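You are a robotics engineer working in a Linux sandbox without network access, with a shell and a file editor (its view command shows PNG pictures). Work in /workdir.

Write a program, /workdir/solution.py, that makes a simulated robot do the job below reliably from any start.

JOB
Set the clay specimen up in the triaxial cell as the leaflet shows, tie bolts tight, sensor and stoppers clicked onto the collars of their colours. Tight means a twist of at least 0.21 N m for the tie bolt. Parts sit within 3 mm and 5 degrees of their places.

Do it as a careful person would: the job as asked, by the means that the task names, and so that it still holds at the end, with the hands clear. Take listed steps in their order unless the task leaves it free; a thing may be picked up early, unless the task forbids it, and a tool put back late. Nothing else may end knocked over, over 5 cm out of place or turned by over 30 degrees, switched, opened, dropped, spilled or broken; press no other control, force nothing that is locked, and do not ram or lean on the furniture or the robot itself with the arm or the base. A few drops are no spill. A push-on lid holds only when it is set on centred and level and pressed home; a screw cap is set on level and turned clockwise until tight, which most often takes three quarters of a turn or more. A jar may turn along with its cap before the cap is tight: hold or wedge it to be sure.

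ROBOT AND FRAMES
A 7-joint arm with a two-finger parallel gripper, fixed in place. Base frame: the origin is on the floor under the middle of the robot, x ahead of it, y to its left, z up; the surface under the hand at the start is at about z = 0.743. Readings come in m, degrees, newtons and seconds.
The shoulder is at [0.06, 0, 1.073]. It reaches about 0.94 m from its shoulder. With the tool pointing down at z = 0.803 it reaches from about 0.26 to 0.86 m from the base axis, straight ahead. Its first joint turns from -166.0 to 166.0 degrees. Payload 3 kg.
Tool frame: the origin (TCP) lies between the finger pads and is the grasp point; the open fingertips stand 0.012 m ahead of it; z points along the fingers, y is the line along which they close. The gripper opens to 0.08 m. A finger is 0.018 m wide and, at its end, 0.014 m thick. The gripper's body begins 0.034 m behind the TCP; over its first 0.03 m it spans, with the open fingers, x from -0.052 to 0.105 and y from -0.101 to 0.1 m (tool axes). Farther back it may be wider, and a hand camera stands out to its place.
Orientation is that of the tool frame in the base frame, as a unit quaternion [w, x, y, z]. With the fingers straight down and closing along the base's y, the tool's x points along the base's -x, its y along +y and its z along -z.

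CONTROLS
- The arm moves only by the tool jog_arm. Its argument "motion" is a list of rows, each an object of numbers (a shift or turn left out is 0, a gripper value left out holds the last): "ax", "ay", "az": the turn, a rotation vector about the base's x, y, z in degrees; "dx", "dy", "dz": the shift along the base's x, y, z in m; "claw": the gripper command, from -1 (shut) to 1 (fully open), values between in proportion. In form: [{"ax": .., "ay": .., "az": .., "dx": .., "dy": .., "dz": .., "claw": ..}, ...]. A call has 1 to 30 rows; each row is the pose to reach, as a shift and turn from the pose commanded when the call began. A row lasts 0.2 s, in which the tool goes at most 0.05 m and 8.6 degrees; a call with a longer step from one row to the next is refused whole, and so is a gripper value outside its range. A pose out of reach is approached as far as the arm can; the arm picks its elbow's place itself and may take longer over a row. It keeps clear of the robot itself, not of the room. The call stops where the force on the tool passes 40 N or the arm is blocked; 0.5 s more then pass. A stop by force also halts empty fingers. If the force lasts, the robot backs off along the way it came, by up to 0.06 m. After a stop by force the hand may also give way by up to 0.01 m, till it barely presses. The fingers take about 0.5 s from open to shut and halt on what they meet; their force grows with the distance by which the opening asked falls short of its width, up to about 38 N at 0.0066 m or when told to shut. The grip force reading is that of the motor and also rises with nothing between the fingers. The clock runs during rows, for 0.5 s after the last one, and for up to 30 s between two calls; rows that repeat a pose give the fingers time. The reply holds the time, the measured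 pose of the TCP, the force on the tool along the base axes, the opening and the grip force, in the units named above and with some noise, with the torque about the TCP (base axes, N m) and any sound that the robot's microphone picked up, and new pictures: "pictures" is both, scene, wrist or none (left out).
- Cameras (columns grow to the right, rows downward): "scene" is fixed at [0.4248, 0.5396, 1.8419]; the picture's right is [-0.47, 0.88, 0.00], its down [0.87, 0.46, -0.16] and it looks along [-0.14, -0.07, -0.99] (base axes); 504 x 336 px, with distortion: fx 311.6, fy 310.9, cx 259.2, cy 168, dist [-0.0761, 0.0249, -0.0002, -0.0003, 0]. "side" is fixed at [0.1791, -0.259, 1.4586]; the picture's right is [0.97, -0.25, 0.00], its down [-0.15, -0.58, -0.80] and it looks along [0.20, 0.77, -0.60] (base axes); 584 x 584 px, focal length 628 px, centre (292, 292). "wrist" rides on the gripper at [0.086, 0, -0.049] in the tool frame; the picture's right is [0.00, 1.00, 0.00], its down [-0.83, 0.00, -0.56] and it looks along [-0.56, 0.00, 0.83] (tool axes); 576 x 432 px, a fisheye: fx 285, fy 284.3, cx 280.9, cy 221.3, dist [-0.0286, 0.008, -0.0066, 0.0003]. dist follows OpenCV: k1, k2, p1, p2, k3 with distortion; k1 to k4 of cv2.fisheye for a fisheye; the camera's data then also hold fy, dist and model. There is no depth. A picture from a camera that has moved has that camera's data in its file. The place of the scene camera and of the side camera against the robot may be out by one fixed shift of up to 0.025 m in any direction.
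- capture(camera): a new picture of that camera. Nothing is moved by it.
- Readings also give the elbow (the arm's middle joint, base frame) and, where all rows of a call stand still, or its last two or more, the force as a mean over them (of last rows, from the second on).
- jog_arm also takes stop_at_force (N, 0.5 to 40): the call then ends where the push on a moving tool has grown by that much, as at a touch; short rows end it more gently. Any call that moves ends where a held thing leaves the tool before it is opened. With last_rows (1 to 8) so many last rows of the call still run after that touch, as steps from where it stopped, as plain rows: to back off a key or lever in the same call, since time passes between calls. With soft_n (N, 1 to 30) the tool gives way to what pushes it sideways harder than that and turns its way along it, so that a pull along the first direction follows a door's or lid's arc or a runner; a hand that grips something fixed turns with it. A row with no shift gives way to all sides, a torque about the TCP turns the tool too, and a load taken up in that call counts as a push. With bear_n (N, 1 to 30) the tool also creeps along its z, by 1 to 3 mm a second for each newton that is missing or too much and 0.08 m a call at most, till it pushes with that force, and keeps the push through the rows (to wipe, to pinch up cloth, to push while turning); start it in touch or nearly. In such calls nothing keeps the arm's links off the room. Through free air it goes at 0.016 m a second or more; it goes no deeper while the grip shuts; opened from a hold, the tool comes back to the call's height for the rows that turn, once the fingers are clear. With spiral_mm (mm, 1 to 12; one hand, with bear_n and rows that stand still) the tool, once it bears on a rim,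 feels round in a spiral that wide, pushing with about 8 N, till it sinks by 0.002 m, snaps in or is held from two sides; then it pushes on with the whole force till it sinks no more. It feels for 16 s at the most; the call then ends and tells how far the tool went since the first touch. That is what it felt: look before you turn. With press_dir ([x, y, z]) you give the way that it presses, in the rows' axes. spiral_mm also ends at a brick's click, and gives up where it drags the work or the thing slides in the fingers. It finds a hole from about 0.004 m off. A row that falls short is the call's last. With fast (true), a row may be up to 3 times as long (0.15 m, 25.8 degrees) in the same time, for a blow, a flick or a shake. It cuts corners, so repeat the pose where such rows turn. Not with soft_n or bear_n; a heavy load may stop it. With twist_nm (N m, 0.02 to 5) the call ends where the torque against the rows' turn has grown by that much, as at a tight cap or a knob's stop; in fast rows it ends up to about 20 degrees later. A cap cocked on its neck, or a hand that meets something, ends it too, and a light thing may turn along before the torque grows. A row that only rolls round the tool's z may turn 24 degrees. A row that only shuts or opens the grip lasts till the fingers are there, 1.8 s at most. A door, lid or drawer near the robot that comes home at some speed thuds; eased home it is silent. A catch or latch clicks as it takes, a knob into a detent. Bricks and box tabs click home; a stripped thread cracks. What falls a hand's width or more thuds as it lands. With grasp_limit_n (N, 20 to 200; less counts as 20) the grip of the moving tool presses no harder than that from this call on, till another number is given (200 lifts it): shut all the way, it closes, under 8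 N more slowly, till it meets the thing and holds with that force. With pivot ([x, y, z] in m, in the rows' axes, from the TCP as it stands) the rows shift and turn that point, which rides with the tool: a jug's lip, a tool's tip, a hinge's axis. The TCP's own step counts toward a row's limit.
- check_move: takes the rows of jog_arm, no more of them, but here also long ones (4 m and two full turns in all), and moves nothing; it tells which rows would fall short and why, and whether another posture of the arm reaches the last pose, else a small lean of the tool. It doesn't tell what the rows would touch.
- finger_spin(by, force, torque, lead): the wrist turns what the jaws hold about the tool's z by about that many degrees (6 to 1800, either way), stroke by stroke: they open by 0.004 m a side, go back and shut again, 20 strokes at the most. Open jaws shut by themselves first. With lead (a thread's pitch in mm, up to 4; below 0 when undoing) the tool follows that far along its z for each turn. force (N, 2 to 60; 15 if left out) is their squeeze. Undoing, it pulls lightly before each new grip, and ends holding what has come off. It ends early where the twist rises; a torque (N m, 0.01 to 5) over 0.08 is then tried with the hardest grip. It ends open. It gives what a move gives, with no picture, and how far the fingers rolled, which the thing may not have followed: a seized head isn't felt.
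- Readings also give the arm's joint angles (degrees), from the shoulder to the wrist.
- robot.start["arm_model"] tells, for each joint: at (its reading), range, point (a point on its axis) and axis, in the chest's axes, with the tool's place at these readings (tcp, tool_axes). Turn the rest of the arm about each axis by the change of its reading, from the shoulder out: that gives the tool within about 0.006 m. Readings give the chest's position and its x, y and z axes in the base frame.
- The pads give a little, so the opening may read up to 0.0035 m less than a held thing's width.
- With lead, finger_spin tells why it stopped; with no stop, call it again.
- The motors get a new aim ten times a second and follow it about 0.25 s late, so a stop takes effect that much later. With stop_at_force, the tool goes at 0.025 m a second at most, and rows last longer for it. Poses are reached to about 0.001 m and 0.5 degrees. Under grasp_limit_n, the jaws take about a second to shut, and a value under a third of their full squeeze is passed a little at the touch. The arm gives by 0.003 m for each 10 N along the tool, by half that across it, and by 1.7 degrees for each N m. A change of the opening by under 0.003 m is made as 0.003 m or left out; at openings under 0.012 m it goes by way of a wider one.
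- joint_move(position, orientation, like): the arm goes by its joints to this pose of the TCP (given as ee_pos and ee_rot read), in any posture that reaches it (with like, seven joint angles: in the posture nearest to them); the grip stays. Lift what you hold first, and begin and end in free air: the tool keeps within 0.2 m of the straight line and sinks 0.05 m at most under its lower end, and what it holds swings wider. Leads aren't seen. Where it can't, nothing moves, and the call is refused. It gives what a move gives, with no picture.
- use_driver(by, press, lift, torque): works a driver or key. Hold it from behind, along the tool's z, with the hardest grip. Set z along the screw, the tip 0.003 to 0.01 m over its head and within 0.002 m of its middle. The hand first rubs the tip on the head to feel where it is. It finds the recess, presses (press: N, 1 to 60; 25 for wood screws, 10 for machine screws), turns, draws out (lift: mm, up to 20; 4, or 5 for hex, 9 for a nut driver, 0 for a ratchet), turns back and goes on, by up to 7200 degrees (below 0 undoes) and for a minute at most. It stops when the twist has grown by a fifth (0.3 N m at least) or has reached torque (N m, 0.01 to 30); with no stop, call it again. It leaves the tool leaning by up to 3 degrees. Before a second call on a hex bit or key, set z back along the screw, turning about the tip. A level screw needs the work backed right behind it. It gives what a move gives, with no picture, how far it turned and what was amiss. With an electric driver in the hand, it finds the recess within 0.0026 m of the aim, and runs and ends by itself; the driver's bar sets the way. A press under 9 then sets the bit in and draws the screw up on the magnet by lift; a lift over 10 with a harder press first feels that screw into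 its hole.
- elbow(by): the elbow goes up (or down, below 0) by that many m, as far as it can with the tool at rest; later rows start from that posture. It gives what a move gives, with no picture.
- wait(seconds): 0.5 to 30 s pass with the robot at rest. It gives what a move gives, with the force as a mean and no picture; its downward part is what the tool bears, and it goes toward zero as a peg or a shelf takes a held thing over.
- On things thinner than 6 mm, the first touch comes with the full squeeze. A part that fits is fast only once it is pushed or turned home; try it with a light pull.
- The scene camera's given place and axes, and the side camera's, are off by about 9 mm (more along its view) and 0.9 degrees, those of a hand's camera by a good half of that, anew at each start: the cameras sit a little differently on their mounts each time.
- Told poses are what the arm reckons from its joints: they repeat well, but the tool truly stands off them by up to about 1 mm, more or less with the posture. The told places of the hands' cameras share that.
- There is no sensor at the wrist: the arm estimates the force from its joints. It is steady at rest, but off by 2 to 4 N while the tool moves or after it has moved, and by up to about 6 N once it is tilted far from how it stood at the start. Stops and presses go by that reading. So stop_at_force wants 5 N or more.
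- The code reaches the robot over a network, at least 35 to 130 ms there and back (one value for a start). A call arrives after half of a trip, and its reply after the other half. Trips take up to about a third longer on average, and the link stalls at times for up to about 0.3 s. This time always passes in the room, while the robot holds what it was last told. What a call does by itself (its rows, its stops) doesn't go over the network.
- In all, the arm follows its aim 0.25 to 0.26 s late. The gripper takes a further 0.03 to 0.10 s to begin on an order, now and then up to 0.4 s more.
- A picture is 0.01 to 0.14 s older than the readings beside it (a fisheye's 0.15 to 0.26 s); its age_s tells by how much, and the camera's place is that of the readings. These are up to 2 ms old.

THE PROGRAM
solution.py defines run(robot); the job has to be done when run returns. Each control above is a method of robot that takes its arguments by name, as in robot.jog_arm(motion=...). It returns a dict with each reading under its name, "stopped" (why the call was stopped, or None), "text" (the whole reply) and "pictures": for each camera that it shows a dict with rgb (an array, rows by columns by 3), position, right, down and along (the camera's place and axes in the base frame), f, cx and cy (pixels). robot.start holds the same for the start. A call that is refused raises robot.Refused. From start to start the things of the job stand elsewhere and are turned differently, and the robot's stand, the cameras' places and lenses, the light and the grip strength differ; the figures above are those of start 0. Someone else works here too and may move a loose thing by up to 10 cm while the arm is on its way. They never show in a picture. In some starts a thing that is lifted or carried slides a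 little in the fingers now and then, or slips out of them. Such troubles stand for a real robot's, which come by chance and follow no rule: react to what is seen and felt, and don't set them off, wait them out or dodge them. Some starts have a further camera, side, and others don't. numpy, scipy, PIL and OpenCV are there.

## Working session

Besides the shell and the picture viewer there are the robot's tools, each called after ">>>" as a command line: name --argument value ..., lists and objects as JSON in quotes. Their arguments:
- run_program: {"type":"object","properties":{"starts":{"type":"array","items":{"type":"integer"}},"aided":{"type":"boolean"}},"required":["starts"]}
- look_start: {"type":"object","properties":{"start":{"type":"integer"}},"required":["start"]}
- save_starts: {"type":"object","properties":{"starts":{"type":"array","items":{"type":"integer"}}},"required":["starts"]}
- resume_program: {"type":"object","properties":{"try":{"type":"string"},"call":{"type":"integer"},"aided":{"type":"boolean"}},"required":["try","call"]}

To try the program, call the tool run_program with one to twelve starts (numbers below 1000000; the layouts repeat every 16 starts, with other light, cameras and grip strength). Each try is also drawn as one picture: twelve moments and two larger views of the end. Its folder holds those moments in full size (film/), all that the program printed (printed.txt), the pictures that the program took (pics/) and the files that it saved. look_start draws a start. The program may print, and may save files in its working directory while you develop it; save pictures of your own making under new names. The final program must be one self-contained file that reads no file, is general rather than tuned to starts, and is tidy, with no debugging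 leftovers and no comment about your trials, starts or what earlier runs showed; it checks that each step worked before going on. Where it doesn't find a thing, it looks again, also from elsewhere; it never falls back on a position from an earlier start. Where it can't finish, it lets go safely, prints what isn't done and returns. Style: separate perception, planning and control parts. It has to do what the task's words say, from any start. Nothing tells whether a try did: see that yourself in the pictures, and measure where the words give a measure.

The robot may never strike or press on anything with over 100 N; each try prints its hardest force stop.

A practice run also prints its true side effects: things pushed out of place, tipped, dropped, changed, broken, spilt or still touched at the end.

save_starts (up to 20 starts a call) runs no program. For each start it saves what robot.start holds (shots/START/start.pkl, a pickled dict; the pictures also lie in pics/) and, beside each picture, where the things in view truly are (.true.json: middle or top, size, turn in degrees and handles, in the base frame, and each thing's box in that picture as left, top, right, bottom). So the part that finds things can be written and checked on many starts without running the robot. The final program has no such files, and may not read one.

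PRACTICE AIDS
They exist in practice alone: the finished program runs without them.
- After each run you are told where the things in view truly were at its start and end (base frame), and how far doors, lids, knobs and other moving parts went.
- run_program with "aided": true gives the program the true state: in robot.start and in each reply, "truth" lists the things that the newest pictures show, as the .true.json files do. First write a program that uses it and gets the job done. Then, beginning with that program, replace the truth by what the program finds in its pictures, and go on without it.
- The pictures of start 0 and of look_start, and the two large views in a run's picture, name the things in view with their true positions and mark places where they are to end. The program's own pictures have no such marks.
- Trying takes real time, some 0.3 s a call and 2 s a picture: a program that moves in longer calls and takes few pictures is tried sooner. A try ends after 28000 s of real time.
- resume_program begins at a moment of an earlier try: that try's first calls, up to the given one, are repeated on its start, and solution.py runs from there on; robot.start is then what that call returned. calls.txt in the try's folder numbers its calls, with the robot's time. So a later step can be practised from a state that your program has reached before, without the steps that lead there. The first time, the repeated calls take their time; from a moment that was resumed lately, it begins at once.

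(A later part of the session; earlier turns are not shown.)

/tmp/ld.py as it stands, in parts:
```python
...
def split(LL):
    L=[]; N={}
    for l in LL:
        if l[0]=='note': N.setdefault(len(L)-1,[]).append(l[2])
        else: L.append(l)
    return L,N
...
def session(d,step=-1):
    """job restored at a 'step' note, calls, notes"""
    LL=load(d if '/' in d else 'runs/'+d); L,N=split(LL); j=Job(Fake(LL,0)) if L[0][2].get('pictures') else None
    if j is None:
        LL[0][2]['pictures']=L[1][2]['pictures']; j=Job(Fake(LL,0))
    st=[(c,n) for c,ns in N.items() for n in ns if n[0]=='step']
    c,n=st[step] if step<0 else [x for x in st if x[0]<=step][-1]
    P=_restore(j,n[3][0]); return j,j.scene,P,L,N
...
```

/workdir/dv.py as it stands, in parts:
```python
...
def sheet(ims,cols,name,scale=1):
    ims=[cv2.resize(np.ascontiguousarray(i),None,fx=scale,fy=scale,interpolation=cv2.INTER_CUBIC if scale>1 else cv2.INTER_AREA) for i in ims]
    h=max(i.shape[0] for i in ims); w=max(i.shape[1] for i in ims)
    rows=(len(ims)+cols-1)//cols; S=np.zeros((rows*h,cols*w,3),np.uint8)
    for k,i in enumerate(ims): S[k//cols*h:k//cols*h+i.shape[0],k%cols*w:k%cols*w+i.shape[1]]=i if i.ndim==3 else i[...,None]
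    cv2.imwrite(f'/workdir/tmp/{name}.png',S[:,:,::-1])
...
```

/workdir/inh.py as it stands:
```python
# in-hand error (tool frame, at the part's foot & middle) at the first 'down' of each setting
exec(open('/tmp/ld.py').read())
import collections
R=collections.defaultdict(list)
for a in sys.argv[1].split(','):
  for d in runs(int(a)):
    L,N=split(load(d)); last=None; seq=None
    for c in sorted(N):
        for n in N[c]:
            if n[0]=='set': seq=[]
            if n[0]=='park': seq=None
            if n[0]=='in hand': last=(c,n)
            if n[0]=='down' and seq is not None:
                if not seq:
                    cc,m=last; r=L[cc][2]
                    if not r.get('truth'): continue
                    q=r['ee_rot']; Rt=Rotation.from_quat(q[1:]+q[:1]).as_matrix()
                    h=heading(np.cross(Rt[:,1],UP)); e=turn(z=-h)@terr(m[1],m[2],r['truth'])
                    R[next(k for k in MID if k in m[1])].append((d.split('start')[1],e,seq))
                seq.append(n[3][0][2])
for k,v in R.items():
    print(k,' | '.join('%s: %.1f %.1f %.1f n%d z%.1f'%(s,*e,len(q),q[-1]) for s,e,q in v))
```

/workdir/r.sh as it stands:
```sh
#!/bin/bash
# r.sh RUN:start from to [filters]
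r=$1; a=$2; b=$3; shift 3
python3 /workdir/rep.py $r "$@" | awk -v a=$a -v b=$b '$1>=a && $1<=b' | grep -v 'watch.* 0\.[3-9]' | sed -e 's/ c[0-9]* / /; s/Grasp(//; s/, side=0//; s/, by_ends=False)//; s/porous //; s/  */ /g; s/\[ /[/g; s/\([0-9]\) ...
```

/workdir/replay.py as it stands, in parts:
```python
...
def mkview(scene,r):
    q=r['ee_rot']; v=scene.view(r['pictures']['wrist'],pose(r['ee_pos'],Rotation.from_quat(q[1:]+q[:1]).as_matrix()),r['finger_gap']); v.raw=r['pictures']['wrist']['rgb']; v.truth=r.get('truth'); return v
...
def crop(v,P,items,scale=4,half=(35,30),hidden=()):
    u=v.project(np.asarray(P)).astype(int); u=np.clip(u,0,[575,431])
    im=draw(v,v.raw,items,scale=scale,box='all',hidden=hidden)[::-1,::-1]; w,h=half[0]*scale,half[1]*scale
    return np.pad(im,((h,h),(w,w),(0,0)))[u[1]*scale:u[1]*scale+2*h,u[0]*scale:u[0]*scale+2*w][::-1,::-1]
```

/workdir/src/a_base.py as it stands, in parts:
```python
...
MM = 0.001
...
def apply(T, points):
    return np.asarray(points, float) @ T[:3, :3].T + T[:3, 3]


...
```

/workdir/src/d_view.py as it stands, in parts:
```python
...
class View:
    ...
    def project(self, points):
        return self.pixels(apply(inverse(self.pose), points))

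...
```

>>> run_program --starts '[0,2,3,4,5,6,7,9]' --aided true

```text
start 0: the program ran to its end; ended at 1747 s after 615 calls; force stops 0; side effects: none; picture: runs/021_start0/film.png
truly, at the start (base frame, m): porous disc middle [0.556, 0.432, 0.768], turned 51.0 degrees; clay specimen middle [0.083, 0.642, 0.781], turned 117.0 degrees; porous disc middle [0.614, 0.384, 0.768], turned 51.0 degrees; top platen middle [0.005, 0.747, 0.751], turned 106.0 degrees; cell wall middle [0.208, 0.68, 0.808], turned -30.0 degrees; cell head middle [0.118, 0.816, 0.764], turned -39.0 degrees; loading piston middle [0.384, 0.214, 0.787], turned 72.0 degrees; steel ball middle [0.669, 0.34, 0.775], turned 51.0 degrees; tie bolt middle [0.617, 0.466, 0.841], turned 51.0 degrees; tie bolt middle [0.664, 0.428, 0.841], turned 51.0 degrees; tie bolt middle [0.71, 0.39, 0.841], turned 51.0 degrees; blue stopper middle [0.226, 0.442, 0.754], turned -19.0 degrees; pressure sensor middle [0.316, 0.36, 0.754], turned -45.0 degrees; red stopper middle [0.157, 0.548, 0.754], turned 16.0 degrees; cell base middle [0.35, 0.548, 0.766], turned -50.0 degrees
truly, at the end (base frame, m): porous disc middle [0.367, 0.562, 0.791], turned 115.0 degrees; clay specimen middle [0.367, 0.562, 0.832], turned -53.0 degrees; porous disc middle [0.367, 0.561, 0.873], turned -95.0 degrees; top platen middle [0.366, 0.563, 0.884], turned 116.0 degrees; cell wall middle [0.366, 0.561, 0.839], turned -110.0 degrees; cell head middle [0.373, 0.567, 0.921], turned -51.0 degrees; loading piston middle [0.366, 0.562, 0.937], turned 126.0 degrees; steel ball middle [0.366, 0.563, 0.987], turned 72.0 degrees; tie bolt middle [0.413, 0.601, 0.85], turned -155.0 degrees; tie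 bolt middle [0.308, 0.583, 0.849], turned 63.0 degrees; tie bolt middle [0.376, 0.5, 0.849], turned 73.0 degrees; blue stopper middle [0.255, 0.534, 0.794], turned -124.0 degrees; pressure sensor middle [0.288, 0.496, 0.801], turned -84.0 degrees; red stopper middle [0.32, 0.458, 0.794], turned -65.0 degrees; cell base middle [0.349, 0.547, 0.766], turned -50.0 degrees
The cell is set up.
real 1835 cpu 203

start 2: the program ran to its end; ended at 1230 s after 501 calls; force stops 0; side effects: tx tie0 is still touched; picture: runs/021_start2/film.png
truly, at the start (base frame, m): porous disc middle [0.672, 0.273, 0.756], turned 8.0 degrees; clay specimen middle [0.393, 0.783, 0.769], turned -135.0 degrees; porous disc middle [0.682, 0.199, 0.756], turned 8.0 degrees; top platen middle [0.375, 0.533, 0.739], turned -112.0 degrees; cell wall middle [0.46, 0.64, 0.796], turned -129.0 degrees; cell head middle [0.254, 0.734, 0.752], turned 23.0 degrees; loading piston middle [0.723, 0.062, 0.786], turned 116.0 degrees; steel ball middle [0.691, 0.129, 0.764], turned 8.0 degrees; tie bolt middle [0.74, 0.257, 0.829], turned 8.0 degrees; tie bolt middle [0.748, 0.197, 0.829], turned 8.0 degrees; tie bolt middle [0.756, 0.138, 0.829], turned 8.0 degrees; blue stopper middle [0.477, 0.31, 0.742], turned -85.0 degrees; pressure sensor middle [0.536, 0.346, 0.742], turned -151.0 degrees; red stopper middle [0.534, 0.188, 0.742], turned 43.0 degrees
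truly, at the end (base frame, m): porous disc middle [0.578, 0.502, 0.779], turned -162.0 degrees; clay specimen middle [0.578, 0.502, 0.821], turned -164.0 degrees; porous disc middle [0.578, 0.503, 0.862], turned -132.0 degrees; top platen middle [0.58, 0.503, 0.873], turned -128.0 degrees; cell wall middle [0.578, 0.501, 0.827], turned 25.0 degrees; cell head middle [0.586, 0.505, 0.909], turned -59.0 degrees; loading piston middle [0.723, 0.062, 0.786], turned 116.0 degrees; steel ball middle [0.691, 0.129, 0.764], turned 8.0 degrees; tie bolt middle [0.627, 0.553, 1.025], turned -86.0 degrees; tie bolt middle [0.748, 0.197, 0.829], turned 8.0 degrees; tie bolt middle [0.756, 0.138, 0.829], turned 8.0 degrees; blue stopper middle [0.477, 0.31, 0.742], turned -85.0 degrees; pressure sensor middle [0.536, 0.346, 0.742], turned -151.0 degrees; red stopper middle [0.534, 0.188, 0.742], turned 43.0 degrees; leaflet middle [0.722, 0.677, 0.864], turned -58.0 degrees; cell base middle [0.56, 0.49, 0.754], turned -57.0 degrees
Setback while trying to set the tie bolt 1 in: the tie bolt 1 does not sit right.
Setback while trying to check the cell: the tie bolt 1 was not found.
Setback while trying to check the cell: the tie bolt 1 was not found.
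Setback while trying to check the cell: the tie bolt 1 was not found.
Setback while trying to set the tie bolt 1 in: there is no place to put the tie bolt 1 down.
Setback while trying to check the cell: there is no place to put the tie bolt 1 down.
Setback while trying to check the cell: there is no place to put the tie bolt 1 down.
Setback while trying to check the cell: there is no place to put the tie bolt 1 down.
Setback while trying to check the cell: there is no place to put the tie bolt 1 down.
Gave up: 8 tries to check the cell failed.
Gave up: there is no place to put the tie bolt 1 down.
Not done: check the cell; set the tie bolt 1 in; set the tie bolt 2 in; set the tie bolt 3 in; tighten tie bolt 1 to 0.25 N m; tighten tie bolt 2 to 0.25 N m; tighten tie bolt 3 to 0.25 N m; tighten tie bolt 1 to 0.38 N m; tighten tie bolt 2 to 0.38 N m; tighten tie bolt 3 to 0.38 N m; set the loading piston in; set the steel ball in; set the blue stopper in; set the pressure sensor in; set the red stopper in.
real 2018 cpu 881

start 3: the program ran to its end; ended at 1232 s after 509 calls; force stops 0; side effects: none; picture: runs/021_start3/film.png
truly, at the start (base frame, m): porous disc middle [0.565, 0.464, 0.771], turned 40.0 degrees; clay specimen middle [0.274, 0.433, 0.783], turned 114.0 degrees; porous disc middle [0.613, 0.407, 0.771], turned 40.0 degrees; top platen middle [0.203, 0.649, 0.753], turned -148.0 degrees; cell wall middle [0.265, 0.731, 0.81], turned -135.0 degrees; cell head middle [0.114, 0.84, 0.766], turned -143.0 degrees; loading piston middle [0.428, 0.413, 0.79], turned 75.0 degrees; steel ball middle [0.658, 0.353, 0.778], turned 40.0 degrees; tie bolt middle [0.631, 0.487, 0.844], turned 40.0 degrees; tie bolt middle [0.67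, 0.441, 0.844], turned 40.0 degrees; tie bolt middle [0.708, 0.395, 0.844], turned 40.0 degrees; blue stopper middle [0.455, 0.342, 0.756], turned 55.0 degrees; pressure sensor middle [0.362, 0.311, 0.756], turned 167.0 degrees; red stopper middle [0.481, 0.204, 0.756], turned 83.0 degrees
truly, at the end (base frame, m): porous disc middle [0.378, 0.585, 0.794], turned 89.0 degrees; clay specimen middle [0.377, 0.583, 0.835], turned 22.0 degrees; porous disc middle [0.377, 0.583, 0.876], turned -106.0 degrees; top platen middle [0.377, 0.583, 0.887], turned 30.0 degrees; cell wall middle [0.378, 0.583, 0.841], turned -63.0 degrees; cell head middle [0.382, 0.574, 0.923], turned -165.0 degrees; loading piston middle [0.428, 0.413, 0.79], turned 75.0 degrees; steel ball middle [0.658, 0.353, 0.778], turned 40.0 degrees; tie bolt middle [0.423, 0.626, 0.86], turned 24.0 degrees; tie bolt middle [0.364, 0.54, 0.924], turned 33.0 degrees; tie bolt middle [0.708, 0.395, 0.844], turned 40.0 degrees; blue stopper middle [0.455, 0.342, 0.756], turned 55.0 degrees; pressure sensor middle [0.362, 0.311, 0.756], turned 167.0 degrees; red stopper middle [0.481, 0.204, 0.756], turned 83.0 degrees; cell base middle [0.362, 0.569, 0.768], turned -47.0 degrees
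Setback while trying to set the tie bolt 2 in: the tie bolt 2 does not sit right.
Setback while trying to set the tie bolt 2 in: the tie bolt 2 had left its place.
Setback while trying to set the tie bolt 2 in: the tie bolt 2 does not sit right.
Setback while trying to set the tie bolt 2 in: the tie bolt 2 does not sit right.
Setback while trying to set the tie bolt 2 in: the tie bolt 2 does not sit right.
Setback while trying to check the cell: the tie bolt 2 was not found.
Setback while trying to check the cell: the tie bolt 2 was not found.
Setback while trying to check the cell: the tie bolt 2 was not found.
Setback while trying to check the cell: the tie bolt 2 was not found.
Gave up: 8 tries to check the cell failed.
Not done: check the cell; set the tie bolt 2 in; set the tie bolt 3 in; tighten tie bolt 1 to 0.25 N m; tighten tie bolt 2 to 0.25 N m; tighten tie bolt 3 to 0.25 N m; tighten tie bolt 1 to 0.38 N m; tighten tie bolt 2 to 0.38 N m; tighten tie bolt 3 to 0.38 N m; set the loading piston in; set the steel ball in; set the blue stopper in; set the pressure sensor in; set the red stopper in.
real 2011 cpu 811

start 4: the program ran to its end; ended at 729 s after 368 calls; force stops 1, the hardest at 40 N; side effects: none; picture: runs/021_start4/film.png
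truly, at the start (base frame, m): porous disc middle [0.591, 0.495, 0.765], turned 46.0 degrees; clay specimen middle [0.194, 0.739, 0.777], turned 139.0 degrees; porous disc middle [0.645, 0.443, 0.765], turned 46.0 degrees; top platen middle [0.379, 0.42, 0.747], turned 32.0 degrees; cell wall middle [0.311, 0.785, 0.804], turned 59.0 degrees; cell head middle [0.028, 0.827, 0.76], turned 133.0 degrees; loading piston middle [0.473, 0.471, 0.784], turned -1.0 degrees; steel ball middle [0.696, 0.394, 0.772], turned 46.0 degrees; tie bolt middle [0.655, 0.525, 0.838], turned 46.0 degrees; tie bolt middle [0.698, 0.483, 0.838], turned 46.0 degrees; tie bolt middle [0.741, 0.441, 0.838], turned 46.0 degrees; blue stopper middle [0.476, 0.539, 0.75], turned 113.0 degrees; pressure sensor middle [0.462, 0.33, 0.75], turned 118.0 degrees; red stopper middle [0.326, 0.503, 0.75], turned 0.0 degrees
truly, at the end (base frame, m): porous disc middle [0.412, 0.658, 0.788], turned 91.0 degrees; clay specimen middle [0.412, 0.657, 0.829], turned -161.0 degrees; porous disc middle [0.411, 0.657, 0.87], turned -105.0 degrees; top platen middle [0.411, 0.657, 0.881], turned -178.0 degrees; cell wall middle [0.412, 0.657, 0.835], turned -46.0 degrees; cell head middle [0.402, 0.66, 0.917], turned 75.0 degrees; loading piston middle [0.473, 0.471, 0.784], turned -1.0 degrees; steel ball middle [0.696, 0.394, 0.772], turned 46.0 degrees; tie bolt middle [0.455, 0.701, 0.854], turned 87.0 degrees; tie bolt middle [0.352, 0.673, 0.854], turned 96.0 degrees; tie bolt middle [0.428, 0.597, 0.854], turned 82.0 degrees; blue stopper middle [0.476, 0.539, 0.75], turned 113.0 degrees; pressure sensor middle [0.462, 0.33, 0.75], turned 118.0 degrees; red stopper middle [0.326, 0.503, 0.75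], turned 0.0 degrees; cell base middle [0.397, 0.642, 0.762], turned -45.0 degrees
Setback while trying to tighten tie bolt 1 to 0.25 N m: the hand has no room at the tie bolt 1.
Setback while trying to tighten tie bolt 1 to 0.25 N m: the hand has no room at the tie bolt 1.
Setback while trying to tighten tie bolt 1 to 0.25 N m: the hand has no room at the tie bolt 1.
Setback while trying to tighten tie bolt 1 to 0.25 N m: the hand has no room at the tie bolt 1.
Setback while trying to tighten tie bolt 1 to 0.25 N m: the hand has no room at the tie bolt 1.
Setback while trying to tighten tie bolt 1 to 0.25 N m: the hand has no room at the tie bolt 1.
Setback while trying to tighten tie bolt 1 to 0.25 N m: the hand has no room at the tie bolt 1.
Setback while trying to tighten tie bolt 1 to 0.25 N m: the hand has no room at the tie bolt 1.
Gave up: 8 tries to tighten tie bolt 1 to 0.25 N m failed.
Not done: tighten tie bolt 1 to 0.25 N m; tighten tie bolt 2 to 0.25 N m; tighten tie bolt 3 to 0.25 N m; tighten tie bolt 1 to 0.38 N m; tighten tie bolt 2 to 0.38 N m; tighten tie bolt 3 to 0.38 N m; set the loading piston in; set the steel ball in; set the blue stopper in; set the pressure sensor in; set the red stopper in.
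real 911 cpu 182

start 5: the program ran to its end; ended at 2172 s after 729 calls; force stops 0; side effects: none; picture: runs/021_start5/film.png
truly, at the start (base frame, m): porous disc middle [0.45, 0.587, 0.763], turned 60.0 degrees; clay specimen middle [-0.117, 0.62, 0.775], turned -64.0 degrees; porous disc middle [0.515, 0.55, 0.763], turned 60.0 degrees; top platen middle [0.007, 0.563, 0.745], turned 133.0 degrees; cell wall middle [0.117, 0.748, 0.802], turned 145.0 degrees; cell head middle [-0.046, 0.772, 0.758], turned -50.0 degrees; loading piston middle [0.253, 0.366, 0.782], turned 62.0 degrees; steel ball middle [0.576, 0.515, 0.77], turned 60.0 degrees; tie bolt middle [0.504, 0.631, 0.836], turned 60.0 degrees; tie bolt middle [0.556, 0.601, 0.836], turned 60.0 degrees; tie bolt middle [0.608, 0.572, 0.836], turned 60.0 degrees; blue stopper middle [0.47, 0.344, 0.748], turned 55.0 degrees; pressure sensor middle [0.182, 0.475, 0.748], turned -158.0 degrees; red stopper middle [0.405, 0.484, 0.748], turned -100.0 degrees; cell base middle [0.222, 0.626, 0.76], turned -32.0 degrees; parts holder middle [0.538, 0.569, 0.76], turned -30.0 degrees
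truly, at the end (base frame, m): porous disc middle [0.232, 0.646, 0.786], turned 118.0 degrees; clay specimen middle [0.233, 0.646, 0.827], turned -66.0 degrees; porous disc middle [0.233, 0.646, 0.868], turned -91.0 degrees; top platen middle [0.234, 0.646, 0.879], turned 161.0 degrees; cell wall middle [0.233, 0.646, 0.833], turned 142.0 degrees; cell head middle [0.223, 0.645, 0.915], turned 89.0 degrees; loading piston middle [0.233, 0.645, 0.931], turned -105.0 degrees; steel ball middle [0.234, 0.645, 0.982], turned 97.0 degrees; tie bolt middle [0.265, 0.698, 0.844], turned 110.0 degrees; tie bolt middle [0.171, 0.647, 0.844], turned 109.0 degrees; tie bolt middle [0.262, 0.591, 0.844], turned 86.0 degrees; blue stopper middle [0.137, 0.584, 0.789], turned -91.0 degrees; pressure sensor middle [0.179, 0.558, 0.796], turned -88.0 degrees; red stopper middle [0.222, 0.532, 0.789], turned -75.0 degrees; cell base middle [0.221, 0.627, 0.76], turned -32.0 degrees
Setback while trying to set the tie bolt 1 in: the tie bolt 1 does not sit right.
Setback while trying to set the red stopper in: the red stopper had left its place.
The cell is set up.
real 2218 cpu 212

start 6: the program ran to its end; ended at 1553 s after 591 calls; force stops 0; side effects: none; picture: runs/021_start6/film.png
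truly, at the start (base frame, m): porous disc middle [0.506, -0.443, 0.774], turned -33.0 degrees; clay specimen middle [0.412, -0.317, 0.787], turned 30.0 degrees; porous disc middle [0.465, -0.506, 0.774], turned -33.0 degrees; top platen middle [0.743, 0.106, 0.757], turned -164.0 degrees; cell wall middle [0.925, 0.02, 0.814], turned 49.0 degrees; cell head middle [0.72, -0.064, 0.77], turned -92.0 degrees; loading piston middle [0.38, -0.382, 0.793], turned -47.0 degrees; steel ball middle [0.426, -0.565, 0.781], turned -33.0 degrees; tie bolt middle [0.546, -0.5, 0.847], turned -33.0 degrees; tie bolt middle [0.513, -0.55, 0.847], turned -33.0 degrees; tie bolt middle [0.481, -0.6, 0.847], turned -33.0 degrees; blue stopper middle [0.576, -0.351, 0.76], turned -49.0 degrees; pressure sensor middle [0.438, -0.196, 0.76], turned 24.0 degrees; red stopper middle [0.49, -0.132, 0.76], turned 19.0 degrees
truly, at the end (base frame, m): porous disc middle [0.64, -0.25, 0.797], turned -33.0 degrees; clay specimen middle [0.64, -0.251, 0.838], turned -109.0 degrees; porous disc middle [0.64, -0.251, 0.879], turned 148.0 degrees; top platen middle [0.64, -0.25, 0.89], turned -31.0 degrees; cell wall middle [0.64, -0.25, 0.845], turned 169.0 degrees; cell head middle [0.649, -0.256, 0.927], turned -122.0 degrees; loading piston middle [0.38, -0.382, 0.793], turned -47.0 degrees; steel ball middle [0.426, -0.565, 0.781], turned -33.0 degrees; tie bolt middle [0.692, -0.283, 0.863], turned -64.0 degrees; tie bolt middle [0.642, -0.186, 0.868], turned -152.0 degrees; tie bolt middle [0.481, -0.6, 0.847], turned -33.0 degrees; blue stopper middle [0.573, -0.045, 0.76], turned -69.0 degrees; pressure sensor middle [0.438, -0.196, 0.76], turned 24.0 degrees; red stopper middle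 [0.49, -0.132, 0.76], turned 19.0 degrees; cell base middle [0.621, -0.238, 0.772], turned -122.0 degrees
Setback while trying to set the tie bolt 1 in: the tie bolt 1 does not sit right.
Setback while trying to set the tie bolt 2 in: the tie bolt 2 does not sit right.
Setback while trying to set the tie bolt 2 in: the tie bolt 2 does not sit right.
Setback while trying to set the tie bolt 2 in: the tie bolt 2 had left its place.
Setback while trying to check the cell: the tie bolt 2 was not found.
Setback while trying to check the cell: the tie bolt 2 was not found.
Setback while trying to check the cell: the tie bolt 2 was not found.
Setback while trying to check the cell: the tie bolt 2 was not found.
Setback while trying to check the cell: the tie bolt 2 was not found.
Setback while trying to check the cell: the tie bolt 2 was not found.
Gave up: 8 tries to check the cell failed.
Not done: check the cell; set the tie bolt 2 in; set the tie bolt 3 in; tighten tie bolt 1 to 0.25 N m; tighten tie bolt 2 to 0.25 N m; tighten tie bolt 3 to 0.25 N m; tighten tie bolt 1 to 0.38 N m; tighten tie bolt 2 to 0.38 N m; tighten tie bolt 3 to 0.38 N m; set the loading piston in; set the steel ball in; set the blue stopper in; set the pressure sensor in; set the red stopper in.
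real 2655 cpu 1321

start 7: the program ran to its end; ended at 1724 s after 624 calls; force stops 0; side effects: none; picture: runs/021_start7/film.png
truly, at the start (base frame, m): porous disc middle [0.567, 0.302, 0.759], turned 37.0 degrees; clay specimen middle [0.208, 0.571, 0.772], turned 5.0 degrees; porous disc middle [0.613, 0.243, 0.759], turned 37.0 degrees; top platen middle [0.437, 0.287, 0.742], turned 47.0 degrees; cell wall middle [0.395, 0.682, 0.799], turned 123.0 degrees; cell head middle [0.237, 0.749, 0.755], turned 39.0 degrees; loading piston middle [0.806, 0.312, 0.778], turned 73.0 degrees; steel ball middle [0.655, 0.187, 0.766], turned 37.0 degrees; tie bolt middle [0.634, 0.322, 0.832], turned 37.0 degrees; tie bolt middle [0.671, 0.274, 0.832], turned 38.0 degrees; tie bolt middle [0.707, 0.227, 0.832], turned 37.0 degrees; blue stopper middle [0.294, 0.372, 0.745], turned 13.0 degrees; pressure sensor middle [0.474, 0.112, 0.745], turned -175.0 degrees; red stopper middle [0.444, 0.181, 0.745], turned -34.0 degrees; cell base middle [0.428, 0.483, 0.757], turned -57.0 degrees
truly, at the end (base frame, m): porous disc middle [0.447, 0.495, 0.782], turned -117.0 degrees; clay specimen middle [0.446, 0.494, 0.823], turned 142.0 degrees; porous disc middle [0.446, 0.495, 0.864], turned -117.0 degrees; top platen middle [0.445, 0.494, 0.875], turned -146.0 degrees; cell wall middle [0.447, 0.495, 0.83], turned 126.0 degrees; cell head middle [0.455, 0.5, 0.912], turned -58.0 degrees; loading piston middle [0.447, 0.495, 0.928], turned -134.0 degrees; steel ball middle [0.446, 0.495, 0.979], turned 69.0 degrees; tie bolt middle [0.498, 0.528, 0.841], turned -133.0 degrees; tie bolt middle [0.391, 0.523, 0.841], turned 53.0 degrees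; tie bolt middle [0.449, 0.432, 0.841], turned 66.0 degrees; blue stopper middle [0.333, 0.481, 0.785], turned -148.0 degrees; pressure sensor middle [0.36, 0.439, 0.792], turned -102.0 degrees; red stopper middle [0.387, 0.397, 0.785], turned -87.0 degrees; cell base middle [0.428, 0.483, 0.757], turned -57.0 degrees
The cell is set up.
real 1804 cpu 198

start 9: the program ran to its end; ended at 1917 s after 702 calls; force stops 0; side effects: none; picture: runs/021_start9/film.png
truly, at the start (base frame, m): porous disc middle [0.625, 0.519, 0.775], turned 20.0 degrees; clay specimen middle [0.322, 0.778, 0.788], turned -51.0 degrees; porous disc middle [0.651, 0.449, 0.775], turned 20.0 degrees; top platen middle [0.106, 0.636, 0.758], turned 151.0 degrees; cell wall middle [0.246, 0.691, 0.815], turned 43.0 degrees; cell head middle [0.152, 0.834, 0.771], turned -13.0 degrees; loading piston middle [0.545, 0.592, 0.794], turned 21.0 degrees; steel ball middle [0.676, 0.383, 0.782], turned 20.0 degrees; tie bolt middle [0.695, 0.518, 0.848], turned 20.0 degrees; tie bolt middle [0.716, 0.462, 0.848], turned 20.0 degrees; tie bolt middle [0.737, 0.406, 0.848], turned 20.0 degrees; blue stopper middle [0.443, 0.34, 0.761], turned -146.0 degrees; pressure sensor middle [0.614, 0.277, 0.761], turned -97.0 degrees; red stopper middle [0.214, 0.513, 0.761], turned 66.0 degrees
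truly, at the end (base frame, m): porous disc middle [0.403, 0.617, 0.798], turned 134.0 degrees; clay specimen middle [0.403, 0.618, 0.839], turned 113.0 degrees; porous disc middle [0.403, 0.617, 0.88], turned -151.0 degrees; top platen middle [0.402, 0.616, 0.891], turned -60.0 degrees; cell wall middle [0.403, 0.616, 0.846], turned 40.0 degrees; cell head middle [0.409, 0.623, 0.928], turned -46.0 degrees; loading piston middle [0.402, 0.617, 0.944], turned -23.0 degrees; steel ball middle [0.403, 0.617, 0.994], turned 57.0 degrees; tie bolt middle [0.446, 0.659, 0.857], turned -18.0 degrees; tie bolt middle [0.342, 0.633, 0.856], turned 78.0 degrees; tie bolt middle [0.417, 0.556, 0.856], turned 69.0 degrees; blue stopper middle [0.294, 0.581, 0.801], turned -106.0 degrees; pressure sensor middle [0.329, 0.545, 0.808], turned -90.0 degrees; red stopper middle [0.364, 0.509, 0.801], turned -154.0 degrees; cell base middle [0.387, 0.601, 0.773], turned -46.0 degrees
Setback while trying to set the red stopper in: the red stopper had left its place.
The cell is set up.
real 2001 cpu 228
```

```bash
cd /workdir; for s in 2 3 5 6; do echo "== $s"; ./r.sh 21:$s 200 420 bolt | grep -v -e grip -e likeliest -e step -e watch | head -34; done
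```

```text
== 2
247 t487 pick tie bolt 1 yaw=60, pitch=-10 [22 48 0 68 -7 72 -35]
250 t492 confirm tie bolt 1 err [1.4 1.2 0.6] tilt 0.8/1 0.841
252 t495 confirm tie bolt 1 err [1.4 1.4 0.6] tilt 1.0/1 0.776
254 t497 gap tie bolt 1 0.0272 23
255 t498 in hand tie bolt 1 err [3.8 4.2 0.5] tilt 3.1/1 -1 moved [2.8 6.8 -0 ] 2.4
257 t501 in hand tie bolt 1 err [24.1 41.6 15.3] tilt 37.5/1 0.713 moved [44.1 80.2 33.4] 34.4
257 t501 set tie bolt 1 [32 51 2 69 52 64 72]
259 REFUSED joint_move it found no way there; nothing moved
268 t519 in hand tie bolt 1 err [21.6 -42.4 -14.7] tilt 0.6/38 0.7 moved [-0 -0 -0] 0.6
270 t522 in hand tie bolt 1 err [22.1 -42.6 -15 ] tilt 0.3/38 0.695 moved [-0 -0 -0] 0.0
272 t526 in hand tie bolt 1 err [21.6 -42.4 -15.6] tilt 0.2/38 0.64 moved [-0 -0 -0.1] 0.0
275 t538 down tie bolt 1 [-0.4 0.7 -0.3] [-0 0 0] [-1.9, 1.5, 4.7]
283 t551 seat tie bolt 1 err [-2.9 -9.8 12.3] tilt 0.6/1 0.291 [-7 7.4 -1.4] 0.6
283 t551 setback set the tie bolt 1 in the tie bolt 1 does not sit right
291 t564 search tie bolt 1 err [1.2 0.6 -1.8] tilt 0.0/1 0.477 None [0.23, np.float64(0.48)]
317 t658 search tie bolt 1 err [0.5 0.3 -1.8] tilt 0.0/1 0.411 None [0.16, np.float64(0.41)]
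327 t707 search tie bolt 1 err [1.3 -0.7 -1.8] tilt 0.0/1 0.436 None [0.24, np.float64(0.44)]
335 t728 search tie bolt 1 err [1.2 -0.4 -1.8] tilt 0.0/1 0.45 None [0.0, np.float64(0.45)]
360 t816 search tie bolt 1 err [0.9 -0.2 -1.8] tilt 0.0/1 0.448 None [0.23, np.float64(0.45)]
367 t860 search tie bolt 1 err [0.7 -0.1 -1.8] tilt 0.0/1 0.408 None [0.0, np.float64(0.41)]
375 t881 search tie bolt 1 err [0.1 0.1 -1.8] tilt 0.0/1 0.382 None [0.21, np.float64(0.38)]
402 t973 search tie bolt 1 err [0.9 -0.2 -1.8] tilt 0.0/1 0.44 None [0.0, np.float64(0.44)]
411 t1022 search tie bolt 1 err [1 -0.5 -1.8] tilt 0.0/1 0.473 None [0.23, np.float64(0.47)]
419 t1044 search tie bolt 1 err [1 0.1 -1.8] tilt 0.0/1 0.332 None [0.0, np.float64(0.33)]
== 3
245 t494 pick tie bolt 1 yaw=105, pitch=0 [40 46 0 71 0 63 -65]
248 t498 confirm tie bolt 1 err [-1.5 2.1 -0.5] tilt 1.9/1 0.76
250 t501 confirm tie bolt 1 err [-0.4 0.8 -0.5] tilt 1.2/1 0.676
252 t504 gap tie bolt 1 0.0274 25
253 t505 in hand tie bolt 1 err [2 -1.1 -0.5] tilt 1.2/2 -1 moved [0.7 -4 0 ] 1.0
255 t508 in hand tie bolt 1 err [1.3 -3.5 0.7] tilt 2.5/1 0.608 moved [-1.8 -4.4 0.6] 1.6
255 t508 set tie bolt 1 [61 37 -1 83 -1 57 -3]
259 t516 in hand tie bolt 1 err [0.5 0.7 -1.8] tilt 1.4/2 0.589 moved [2.9 7.1 -1.9] 1.6
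261 t519 in hand tie bolt 1 err [0.3 0.9 -2.2] tilt 0.2/0 0.479 moved [-0.1 0.1 -0.1] 0.1
263 t523 in hand tie bolt 1 err [0.5 1 -1.7] tilt 0.1/0 0.443 moved [0 -0 -0.1] 0.1
266 t536 down tie bolt 1 [0.4 1.5 -1.4] [-0 -0 0] [0.0, 1.0, -0.2]
273 t548 seat tie bolt 1 err [-1.6 -1.3 -0.7] tilt 1.2/0 0.785 [0 0.7 -0.3] 1.2
275 t554 pick tie bolt 2 yaw=330, pitch=0 [36 46 0 70 0 64 66]
278 t557 confirm tie bolt 2 err [0.3 -1.2 -0.5] tilt 1.5/1 0.718
280 t561 confirm tie bolt 2 err [5.8 -3.1 -0.7] tilt 3.8/1 0.72
282 t563 gap tie bolt 2 0.0274 25.1
283 t564 in hand tie bolt 2 err [8.8 -4.4 -0.9] tilt 5.7/2 -1 moved [5.1 -3.6 0 ] 1.9
285 t567 in hand tie bolt 2 err [2.4 -0.1 -1.8] tilt 1.0/2 0.517 moved [-15.7 8 -1.8] 6.1
285 t567 set tie bolt 2 [67 26 -0 101 -0 53 -117]
289 t577 in hand tie bolt 2 err [-3.8 -1.1 -2.7] tilt 0.6/0 0.505 moved [-0 1.2 -1.2] 1.0
291 t581 in hand tie bolt 2 err [-3.4 -0.7 -3.2] tilt 0.6/0 0.459 moved [0 0.5 0.3] 0.3
293 t585 in hand tie bolt 2 err [-4.1 0.3 -2.1] tilt 0.2/1 0.46 moved [0 0.1 -0 ] 0.0
296 t597 down tie bolt 2 [-0.5 0 1.8] [0 0 0] [-0.4, 0.5, 4.3]
303 t613 seat tie bolt 2 err [1.4 -0.2 -0.4] tilt 1.3/2 0.333 [3.3 0.9 4 ] 1.32
303 t613 setback set the tie bolt 2 in the tie bolt 2 does not sit right
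305 t617 pick tie bolt 2 yaw=30, pitch=0 [67 26 0 101 0 53 37]
308 t621 confirm tie bolt 2 err [3.1 -0.6 -0.4] tilt 0.8/2 0.423
310 t624 confirm tie bolt 2 err [3.3 -0.4 -0.4] tilt 0.7/2 0.313
311 t626 setback set the tie bolt 2 in the tie bolt 2 had left its place
318 t639 search tie bolt 2 err [1.4 -0.4 -0.4] tilt 1.5/2 0.501 cell base [0.5, np.float64(0.21)]
320 t659 pick tie bolt 2 yaw=60, pitch=0 [67 26 0 101 0 53 7]
323 t663 confirm tie bolt 2 err [2.2 0.4 -0.4] tilt 0.8/2 0.384
325 t667 confirm tie bolt 2 err [1.8 0.3 -0.4] tilt 0.9/2 0.36
327 t669 gap tie bolt 2 0.027 24.9
== 5
233 t468 pick tie bolt 1 yaw=345, pitch=0 [55 52 -0 61 0 67 70]
236 t471 confirm tie bolt 1 err [0.9 0.3 0.3] tilt 1.4/1 0.711
238 t475 confirm tie bolt 1 err [1.9 0.1 0.3] tilt 1.6/1 0.74
240 t477 gap tie bolt 1 0.0268 38.6
241 t478 in hand tie bolt 1 err [0.1 2.5 0.3] tilt 0.6/2 -1 moved [-3.2 0.7 -0 ] 0.7
243 t481 in hand tie bolt 1 err [-3.6 1.4 1.3] tilt 2.3/2 0.625 moved [-8.1 -0.7 0.2] 2.8
243 t481 set tie bolt 1 [74 41 -0 77 -0 65 -164]
247 t494 in hand tie bolt 1 err [-1.5 -1.1 -1.2] tilt 1.4/2 0.602 moved [-5.3 -5.7 -1.7] 1.6
249 t498 in hand tie bolt 1 err [-1.7 -1.5 -0.9] tilt 0.3/1 0.547 moved [-0.1 0.1 -0.1] 0.1
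251 t502 in hand tie bolt 1 err [-1.9 -1.8 -1.3] tilt 0.2/0 0.557 moved [0.1 0 -0 ] 0.0
254 t515 down tie bolt 1 [0.5 0.1 -0.4] [0 0 0] [-1.5, 0.4, 2.7]
261 t531 seat tie bolt 1 err [-1.1 -0.5 0.5] tilt 1.5/1 0.785 [1.7 2.3 0.1] 1.53
261 t531 setback set the tie bolt 1 in the tie bolt 1 does not sit right
267 t543 pick tie bolt 1 yaw=105, pitch=0 [73 40 -0 79 -0 61 -32]
270 t547 confirm tie bolt 1 err [-1.4 -2.3 0.4] tilt 2.7/1 0.676
272 t550 confirm tie bolt 1 err [-1.3 -2.4 0.4] tilt 2.7/1 0.593
274 t553 gap tie bolt 1 0.027 39.1
275 t554 in hand tie bolt 1 err [0.4 -1.6 0.4] tilt 2.1/1 -1 moved [-0.2 0.7 -0 ] 0.2
277 t559 in hand tie bolt 1 err [0.2 -2.1 0.5] tilt 2.2/0 0.579 moved [-0.3 -0.1 -0.4] 0.3
277 t559 set tie bolt 1 [75 39 -1 80 -1 60 75]
280 t567 in hand tie bolt 1 err [0.7 0.3 -0.6] tilt 1.5/2 0.525 moved [5.8 -0.4 -0.8] 1.4
282 t571 in hand tie bolt 1 err [1.1 0.7 -0.8] tilt 0.2/1 0.45 moved [0 0 -0] 0.0
284 t576 in hand tie bolt 1 err [1.4 0.6 -0.8] tilt 0.2/1 0.449 moved [0 0.1 0 ] 0.0
287 t589 down tie bolt 1 [0.1 -0.1 4.6] [-0 0 0] [2.6, 0.1, 1.7]
290 t592 down tie bolt 1 [0.7 0.2 0.5] [0 -0 0] [3.5, 0.2, 0.8]
297 t603 seat tie bolt 1 err [-1.2 0.2 -0.3] tilt 1.2/0 0.773 [-0.4 0.4 -0.7] 1.24
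299 t608 pick tie bolt 2 yaw=345, pitch=0 [51 55 -0 56 0 69 66]
302 t612 confirm tie bolt 2 err [4.9 -0.2 0.2] tilt 2.9/1 0.719
304 t615 confirm tie bolt 2 err [7.8 -1 0 ] tilt 4.9/1 0.693
306 t618 gap tie bolt 2 0.027 38.7
307 t619 in hand tie bolt 2 err [8.5 -0.2 0.1] tilt 4.2/2 -1 moved [-0.5 -0.2 -0 ] 0.7
309 t622 in hand tie bolt 2 err [-2.5 1.7 0.3] tilt 2.9/2 0.669 moved [-21.5 2.4 -0.6] 7.0
309 t622 set tie bolt 2 [81 26 -0 103 -3 49 70]
313 t630 in hand tie bolt 2 err [-0.1 0.1 0.6] tilt 2.2/2 0.486 moved [5.8 0.3 0.7] 2.0
== 6
271 t533 pick tie bolt 1 yaw=255, pitch=0 [-46 35 -0 89 0 56 59]
274 t537 confirm tie bolt 1 err [1.4 -1.5 1 ] tilt 1.1/1 0.841
276 t540 confirm tie bolt 1 err [1.2 -2.3 1 ] tilt 1.4/1 0.821
278 t543 gap tie bolt 1 0.0273 23.7
279 t544 in hand tie bolt 1 err [2.5 -0.8 1 ] tilt 0.6/1 -1 moved [0.3 2.6 -0 ] 0.6
281 t547 in hand tie bolt 1 err [1 -1.6 -0.3] tilt 0.6/1 0.572 moved [-2 0.5 -1.8] 1.2
281 t547 set tie bolt 1 [-24 32 -0 90 -0 58 -144]
285 t558 in hand tie bolt 1 err [-0.9 3.7 -1.8] tilt 1.1/0 0.665 moved [0.9 0.5 -1.2] 0.9
287 t562 in hand tie bolt 1 err [-0.6 3.6 -1.5] tilt 0.2/1 0.572 moved [0.2 0 0.1] 0.1
289 t566 in hand tie bolt 1 err [-0.4 4 -1.7] tilt 0.2/1 0.58 moved [0 -0.1 0.1] 0.0
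292 t578 down tie bolt 1 [0.3 0.2 1.8] [0 -0 0] [-2.8, 0.2, 5.9]
299 t594 seat tie bolt 1 err [3.7 1.1 0.8] tilt 3.2/4 0.647 [2 -3.4 4.6] 3.21
299 t594 setback set the tie bolt 1 in the tie bolt 1 does not sit right
305 t606 pick tie bolt 1 yaw=15, pitch=0 [-24 33 -0 89 0 58 -39]
308 t610 confirm tie bolt 1 err [3.7 3.3 0.6] tilt 4.8/4 0.717
310 t613 confirm tie bolt 1 err [0.4 3.7 0.5] tilt 6.0/4 0.557
312 t616 gap tie bolt 1 0.0276 23.6
313 t617 in hand tie bolt 1 err [2 -4.3 -0 ] tilt 2.8/4 -1 moved [-1.9 -0.5 -0 ] 1.0
315 t622 in hand tie bolt 1 err [-6.9 -2.6 2 ] tilt 5.3/2 0.463 moved [-9.4 -1.2 1.3] 2.6
315 t622 set tie bolt 1 [-25 35 1 86 3 63 -146]
318 t629 in hand tie bolt 1 err [-0.8 3.3 -1 ] tilt 4.7/5 0.699 moved [-11.4 13.9 -1.5] 4.9
320 t633 in hand tie bolt 1 err [-0 3.1 -0.7] tilt 0.2/1 0.66 moved [-0.1 -0 0 ] 0.0
322 t638 in hand tie bolt 1 err [-0.4 3.5 -1.1] tilt 0.3/1 0.646 moved [0 0 -0] 0.0
325 t650 down tie bolt 1 [-0.7 0.5 -1.4] [0 -0 0] [-0.8, 0.4, 2.2]
332 t666 seat tie bolt 1 err [1.3 0 1.1] tilt 0.3/1 0.605 [1.7 -1.5 0.1] 0.325
334 t672 pick tie bolt 2 yaw=255, pitch=0 [-50 38 -0 84 0 58 55]
337 t675 confirm tie bolt 2 err [1.4 -1.9 1 ] tilt 0.9/1 0.838
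339 t679 confirm tie bolt 2 err [1.3 -2 1 ] tilt 0.9/1 0.833
341 t681 gap tie bolt 2 0.0273 24.4
342 t682 in hand tie bolt 2 err [1.3 -1.7 1 ] tilt 0.5/2 -1 moved [-0.5 0.5 0 ] 0.1
344 t685 in hand tie bolt 2 err [1.3 -2.4 -0.8] tilt 0.8/2 0.589 moved [-1.2 0.4 -2.1] 1.0
344 t685 set tie bolt 2 [-18 19 -0 111 -0 50 -123]
348 t695 in hand tie bolt 2 err [-0.4 5.2 -2.2] tilt 1.1/0 0.613 moved [0.9 0.2 -1.1] 0.9
350 t699 in hand tie bolt 2 err [-0.6 4.9 -2 ] tilt 0.1/1 0.663 moved [0.2 -0 -0.1] 0.1
```

```bash
cd /workdir && cat > ov.py <<'E'
# ov.py RUN:start name scale halfw halfh calls... : overlay of noted poses
exec(open('/tmp/ld.py').read())
r,s=sys.argv[1].split(':'); nm=sys.argv[2]; sc,w,h=map(int,sys.argv[3:6]); cs=list(map(int,sys.argv[6:]))
j,S,P,L,N=session('%03d_start%s'%(int(r),s),cs[0]); ims=[]
for c in cs:
    v=mkview(S,L[c][2]); n=[n for k in range(c,c+4) for n in N.get(k,[]) if nm in n[1] and n[2] is not None][0]; p=P[n[1]]
    v.raw=(255*(v.raw/255.)**0.7).astype(np.uint8)
    u=(v.project(n[2][:3,3])+v.project(apply(n[2],[0,0,p.length*MM])))/2
    zs=np.linspace(0,p.length*MM,30); pt=min((apply(n[2],[0,0,z]) for z in zs),key=lambda q:np.linalg.norm(v.project(q)-u))
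    ims.append(crop(v,pt,[(p.shape,n[2])],sc,(w,h)))
sheet(ims,max(1,min(len(ims),1500//(2*w*sc))),'a')
E
python3 ov.py 21:6 'bolt 1' 3 50 135 276 279 281 285 289
```

```text
(no output)
```

View /workdir/tmp/a.png

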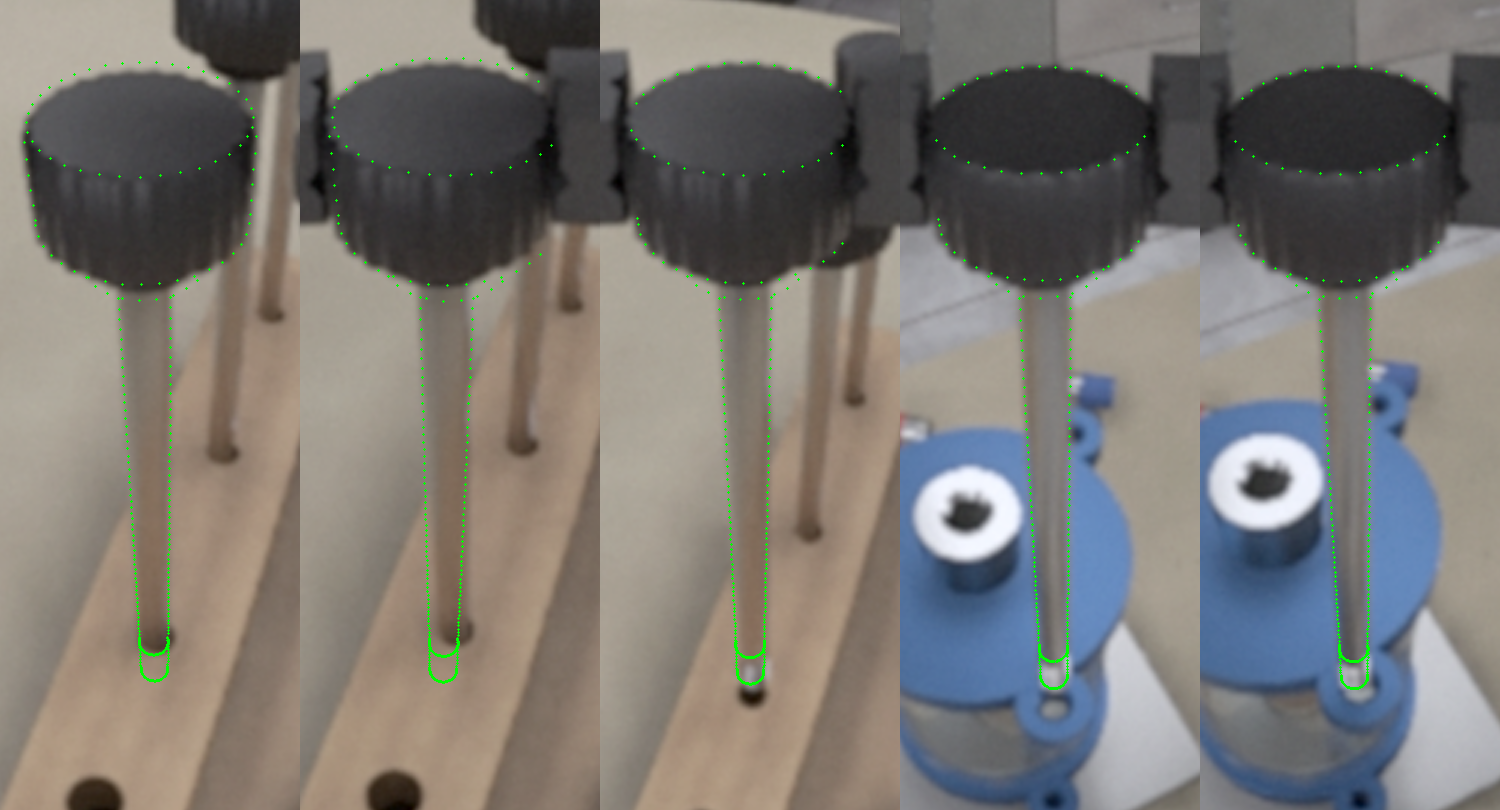

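```bash
cd /workdir && ./r.sh 21:2 254 268 grip; ./r.sh 21:6 279 289 grip; python3 inh.py 21; python3 ov.py 21:2 'bolt 1' 3 60 135 252 255 257 268
```

```text
257 t501 grip tie bolt 1 11.6 18.2 [-83.6 0 -51.8] 35
257 t501 grip tie bolt 1 18.2 16.4 [-29.9 -0 -51.1] 19.7
259 REFUSED joint_move it found no way there; nothing moved
268 t519 grip tie bolt 1 13.8 16.3 [-28.9 -0 -47 ] 18.3
268 t519 grip tie bolt 1 13.8 16.5 [-29.4 -0 -46.6] 18.3
281 t547 grip tie bolt 1 42.6 50.8 [7.7 -0.5 -1.1] 2.15
281 t547 grip tie bolt 1 42.6 45.9 [7.1 -0.5 -0.6] 2.22
285 t558 grip tie bolt 1 62.3 69.7 [9.7 -0.4 -1.7] 2.47
285 t558 grip tie bolt 1 62.3 70.4 [9.9 -0.5 -1.9] 2.48
287 t562 grip tie bolt 1 105 114 [9.6 -0.3 -1.7] 2.46
287 t562 grip tie bolt 1 105 115 [9.6 -0.3 -1.7] 2.46
289 t566 grip tie bolt 1 149 149 [0.1 0 -0 ] 0.0174
289 t566 grip tie bolt 1 149 138 [1.4 -0.1 -0.5] 0.224
porous disc 0: -0.2 0.6 -0.2 n1 z0.8 | 0: -0.2 -0.9 0.1 n1 z1.1 | 2: -0.5 0.8 0.0 n1 z0.6 | 2: -0.1 0.4 0.2 n1 z0.7 | 3: -0.7 -0.3 -0.1 n1 z0.7 | 3: -0.9 -0.8 -0.5 n1 z1.2 | 4: -0.1 -0.5 0.4 n1 z0.4 | 4: -0.5 0.3 0.9 n1 z1.1 | 5: 1.2 -0.1 0.7 n1 z0.7 | 5: -0.3 -0.3 0.1 n1 z1.1 | 6: 0.5 0.7 0.7 n1 z0.6 | 6: -0.8 -1.1 0.7 n1 z1.1 | 7: 0.1 1.2 -0.1 n1 z1.0 | 7: -0.6 0.5 0.6 n1 z1.7 | 9: -1.0 -0.8 -0.3 n1 z0.7 | 9: 0.2 0.8 0.0 n1 z1.5
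clay specimen 0: 0.6 0.2 -0.8 n1 z0.2 | 2: 1.3 -0.2 -0.5 n1 z0.6 | 3: 0.2 0.5 -0.4 n1 z0.5 | 4: 0.4 0.2 -0.4 n1 z0.4 | 5: 0.6 0.4 0.3 n1 z0.3 | 6: 0.9 -1.3 0.5 n1 z0.3 | 7: 0.1 0.9 0.5 n1 z1.0 | 9: 0.6 0.6 -0.2 n1 z0.9
top platen 0: -0.6 0.5 -0.7 n1 z0.7 | 2: -0.5 0.0 0.8 n1 z1.4 | 3: -0.5 -0.5 0.4 n1 z1.4 | 4: -0.9 -0.4 0.4 n1 z0.6 | 5: -0.4 0.2 0.7 n1 z0.8 | 6: -0.0 -1.3 0.8 n1 z0.9 | 7: -0.5 0.1 0.2 n1 z1.1 | 9: -0.6 1.4 0.4 n1 z1.0
cell wall 0: 0.3 -0.8 -0.7 n1 z-0.2 | 2: -0.6 0.4 -0.6 n1 z-0.2 | 3: -0.1 0.5 -0.5 n1 z0.5 | 4: 0.2 -0.3 0.0 n1 z0.1 | 5: 0.2 0.8 0.1 n1 z-0.1 | 6: 0.5 -1.6 0.3 n1 z0.1 | 7: -0.3 0.2 0.1 n1 z0.3 | 9: 0.6 -0.0 -0.0 n1 z0.2
cell head 0: 0.1 0.3 0.3 n1 z1.3 | 2: 0.7 -0.1 0.5 n1 z0.9 | 3: 0.1 0.9 -0.5 n1 z0.9 | 4: 1.0 0.1 0.1 n1 z0.9 | 5: -0.3 -0.2 0.8 n1 z0.8 | 6: 0.9 1.1 1.3 n1 z0.9 | 7: 0.7 -0.2 0.6 n1 z0.9 | 9: -0.0 -0.5 0.7 n1 z1.2
tie bolt 0: 1.6 -0.6 -1.5 n1 z-0.8 | 0: 1.4 0.2 -1.7 n1 z0.1 | 0: 0.6 0.1 -1.3 n1 z-0.9 | 2: 47.6 1.4 -15.6 n1 z-0.3 | 3: 1.1 -0.0 -1.7 n1 z-1.4 | 3: 4.1 -0.5 -2.1 n1 z1.8 | 3: 1.9 -0.0 -2.6 n1 z2.1 | 3: -11.9 -1.0 1.7 n1 z-0.1 | 3: 63.2 -12.0 -36.0 n1 z-0.8 | 4: -1.4 0.1 2.0 n6 z-1.1 | 4: -4.8 0.7 -0.1 n3 z-0.5 | 4: -3.0 0.8 -0.1 n5 z-0.8 | 5: 2.6 -0.7 -1.3 n1 z-0.4 | 5: 1.4 0.6 -0.8 n2 z0.5 | 5: -2.7 0.8 -0.4 n5 z-1.3 | 5: -0.4 0.8 -0.7 n2 z-0.7 | 6: 3.6 -1.7 -1.7 n1 z1.8 | 6: 3.2 -1.3 -1.1 n1 z-1.4 | 6: 4.8 -1.0 -1.9 n1 z0.6 | 6: 4.0 -1.6 -1.6 n1 z1.3 | 7: 1.3 0.2 -0.6 n1 z-0.7 | 7: -2.1 0.2 -0.6 n5 z-0.8 | 7: 0.3 -0.0 -0.9 n1 z-0.6 | 9: 0.3 -0.7 -0.2 n1 z0.3 | 9: 1.5 -0.6 0.4 n1 z-0.1 | 9: -0.1 -0.1 -0.1 n1 z-0.5
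loading piston 0: -2.0 0.3 -0.3 n1 z44.3 | 5: -1.9 -0.3 0.5 n1 z38.1 | 7: 0.2 0.4 -0.2 n1 z44.5 | 9: -0.1 0.4 -0.3 n1 z43.9
steel ball 0: -0.2 0.4 -0.9 n1 z0.5 | 5: 1.5 0.3 -0.2 n1 z-0.0 | 7: -0.9 -0.2 0.4 n1 z0.4 | 9: -0.0 -0.4 -0.4 n1 z1.7
blue stopper 0: -0.2 -0.1 -0.3 n1 z1.2 | 5: 0.5 0.5 0.1 n1 z1.2 | 7: 0.5 -0.3 0.1 n1 z1.6 | 9: 0.6 -0.0 0.7 n1 z1.8
pressure sensor 0: -0.0 0.7 -0.4 n1 z0.9 | 5: 0.4 0.5 -0.1 n1 z0.9 | 7: 1.0 -0.1 0.8 n1 z2.2 | 9: 0.5 -0.2 -0.4 n1 z1.5
red stopper 0: 0.4 0.2 -0.9 n1 z1.4 | 5: 1.0 -0.6 -0.1 n1 z1.2 | 7: 0.9 -0.5 1.0 n1 z2.6 | 9: 0.1 -1.2 -0.2 n1 z2.0
```

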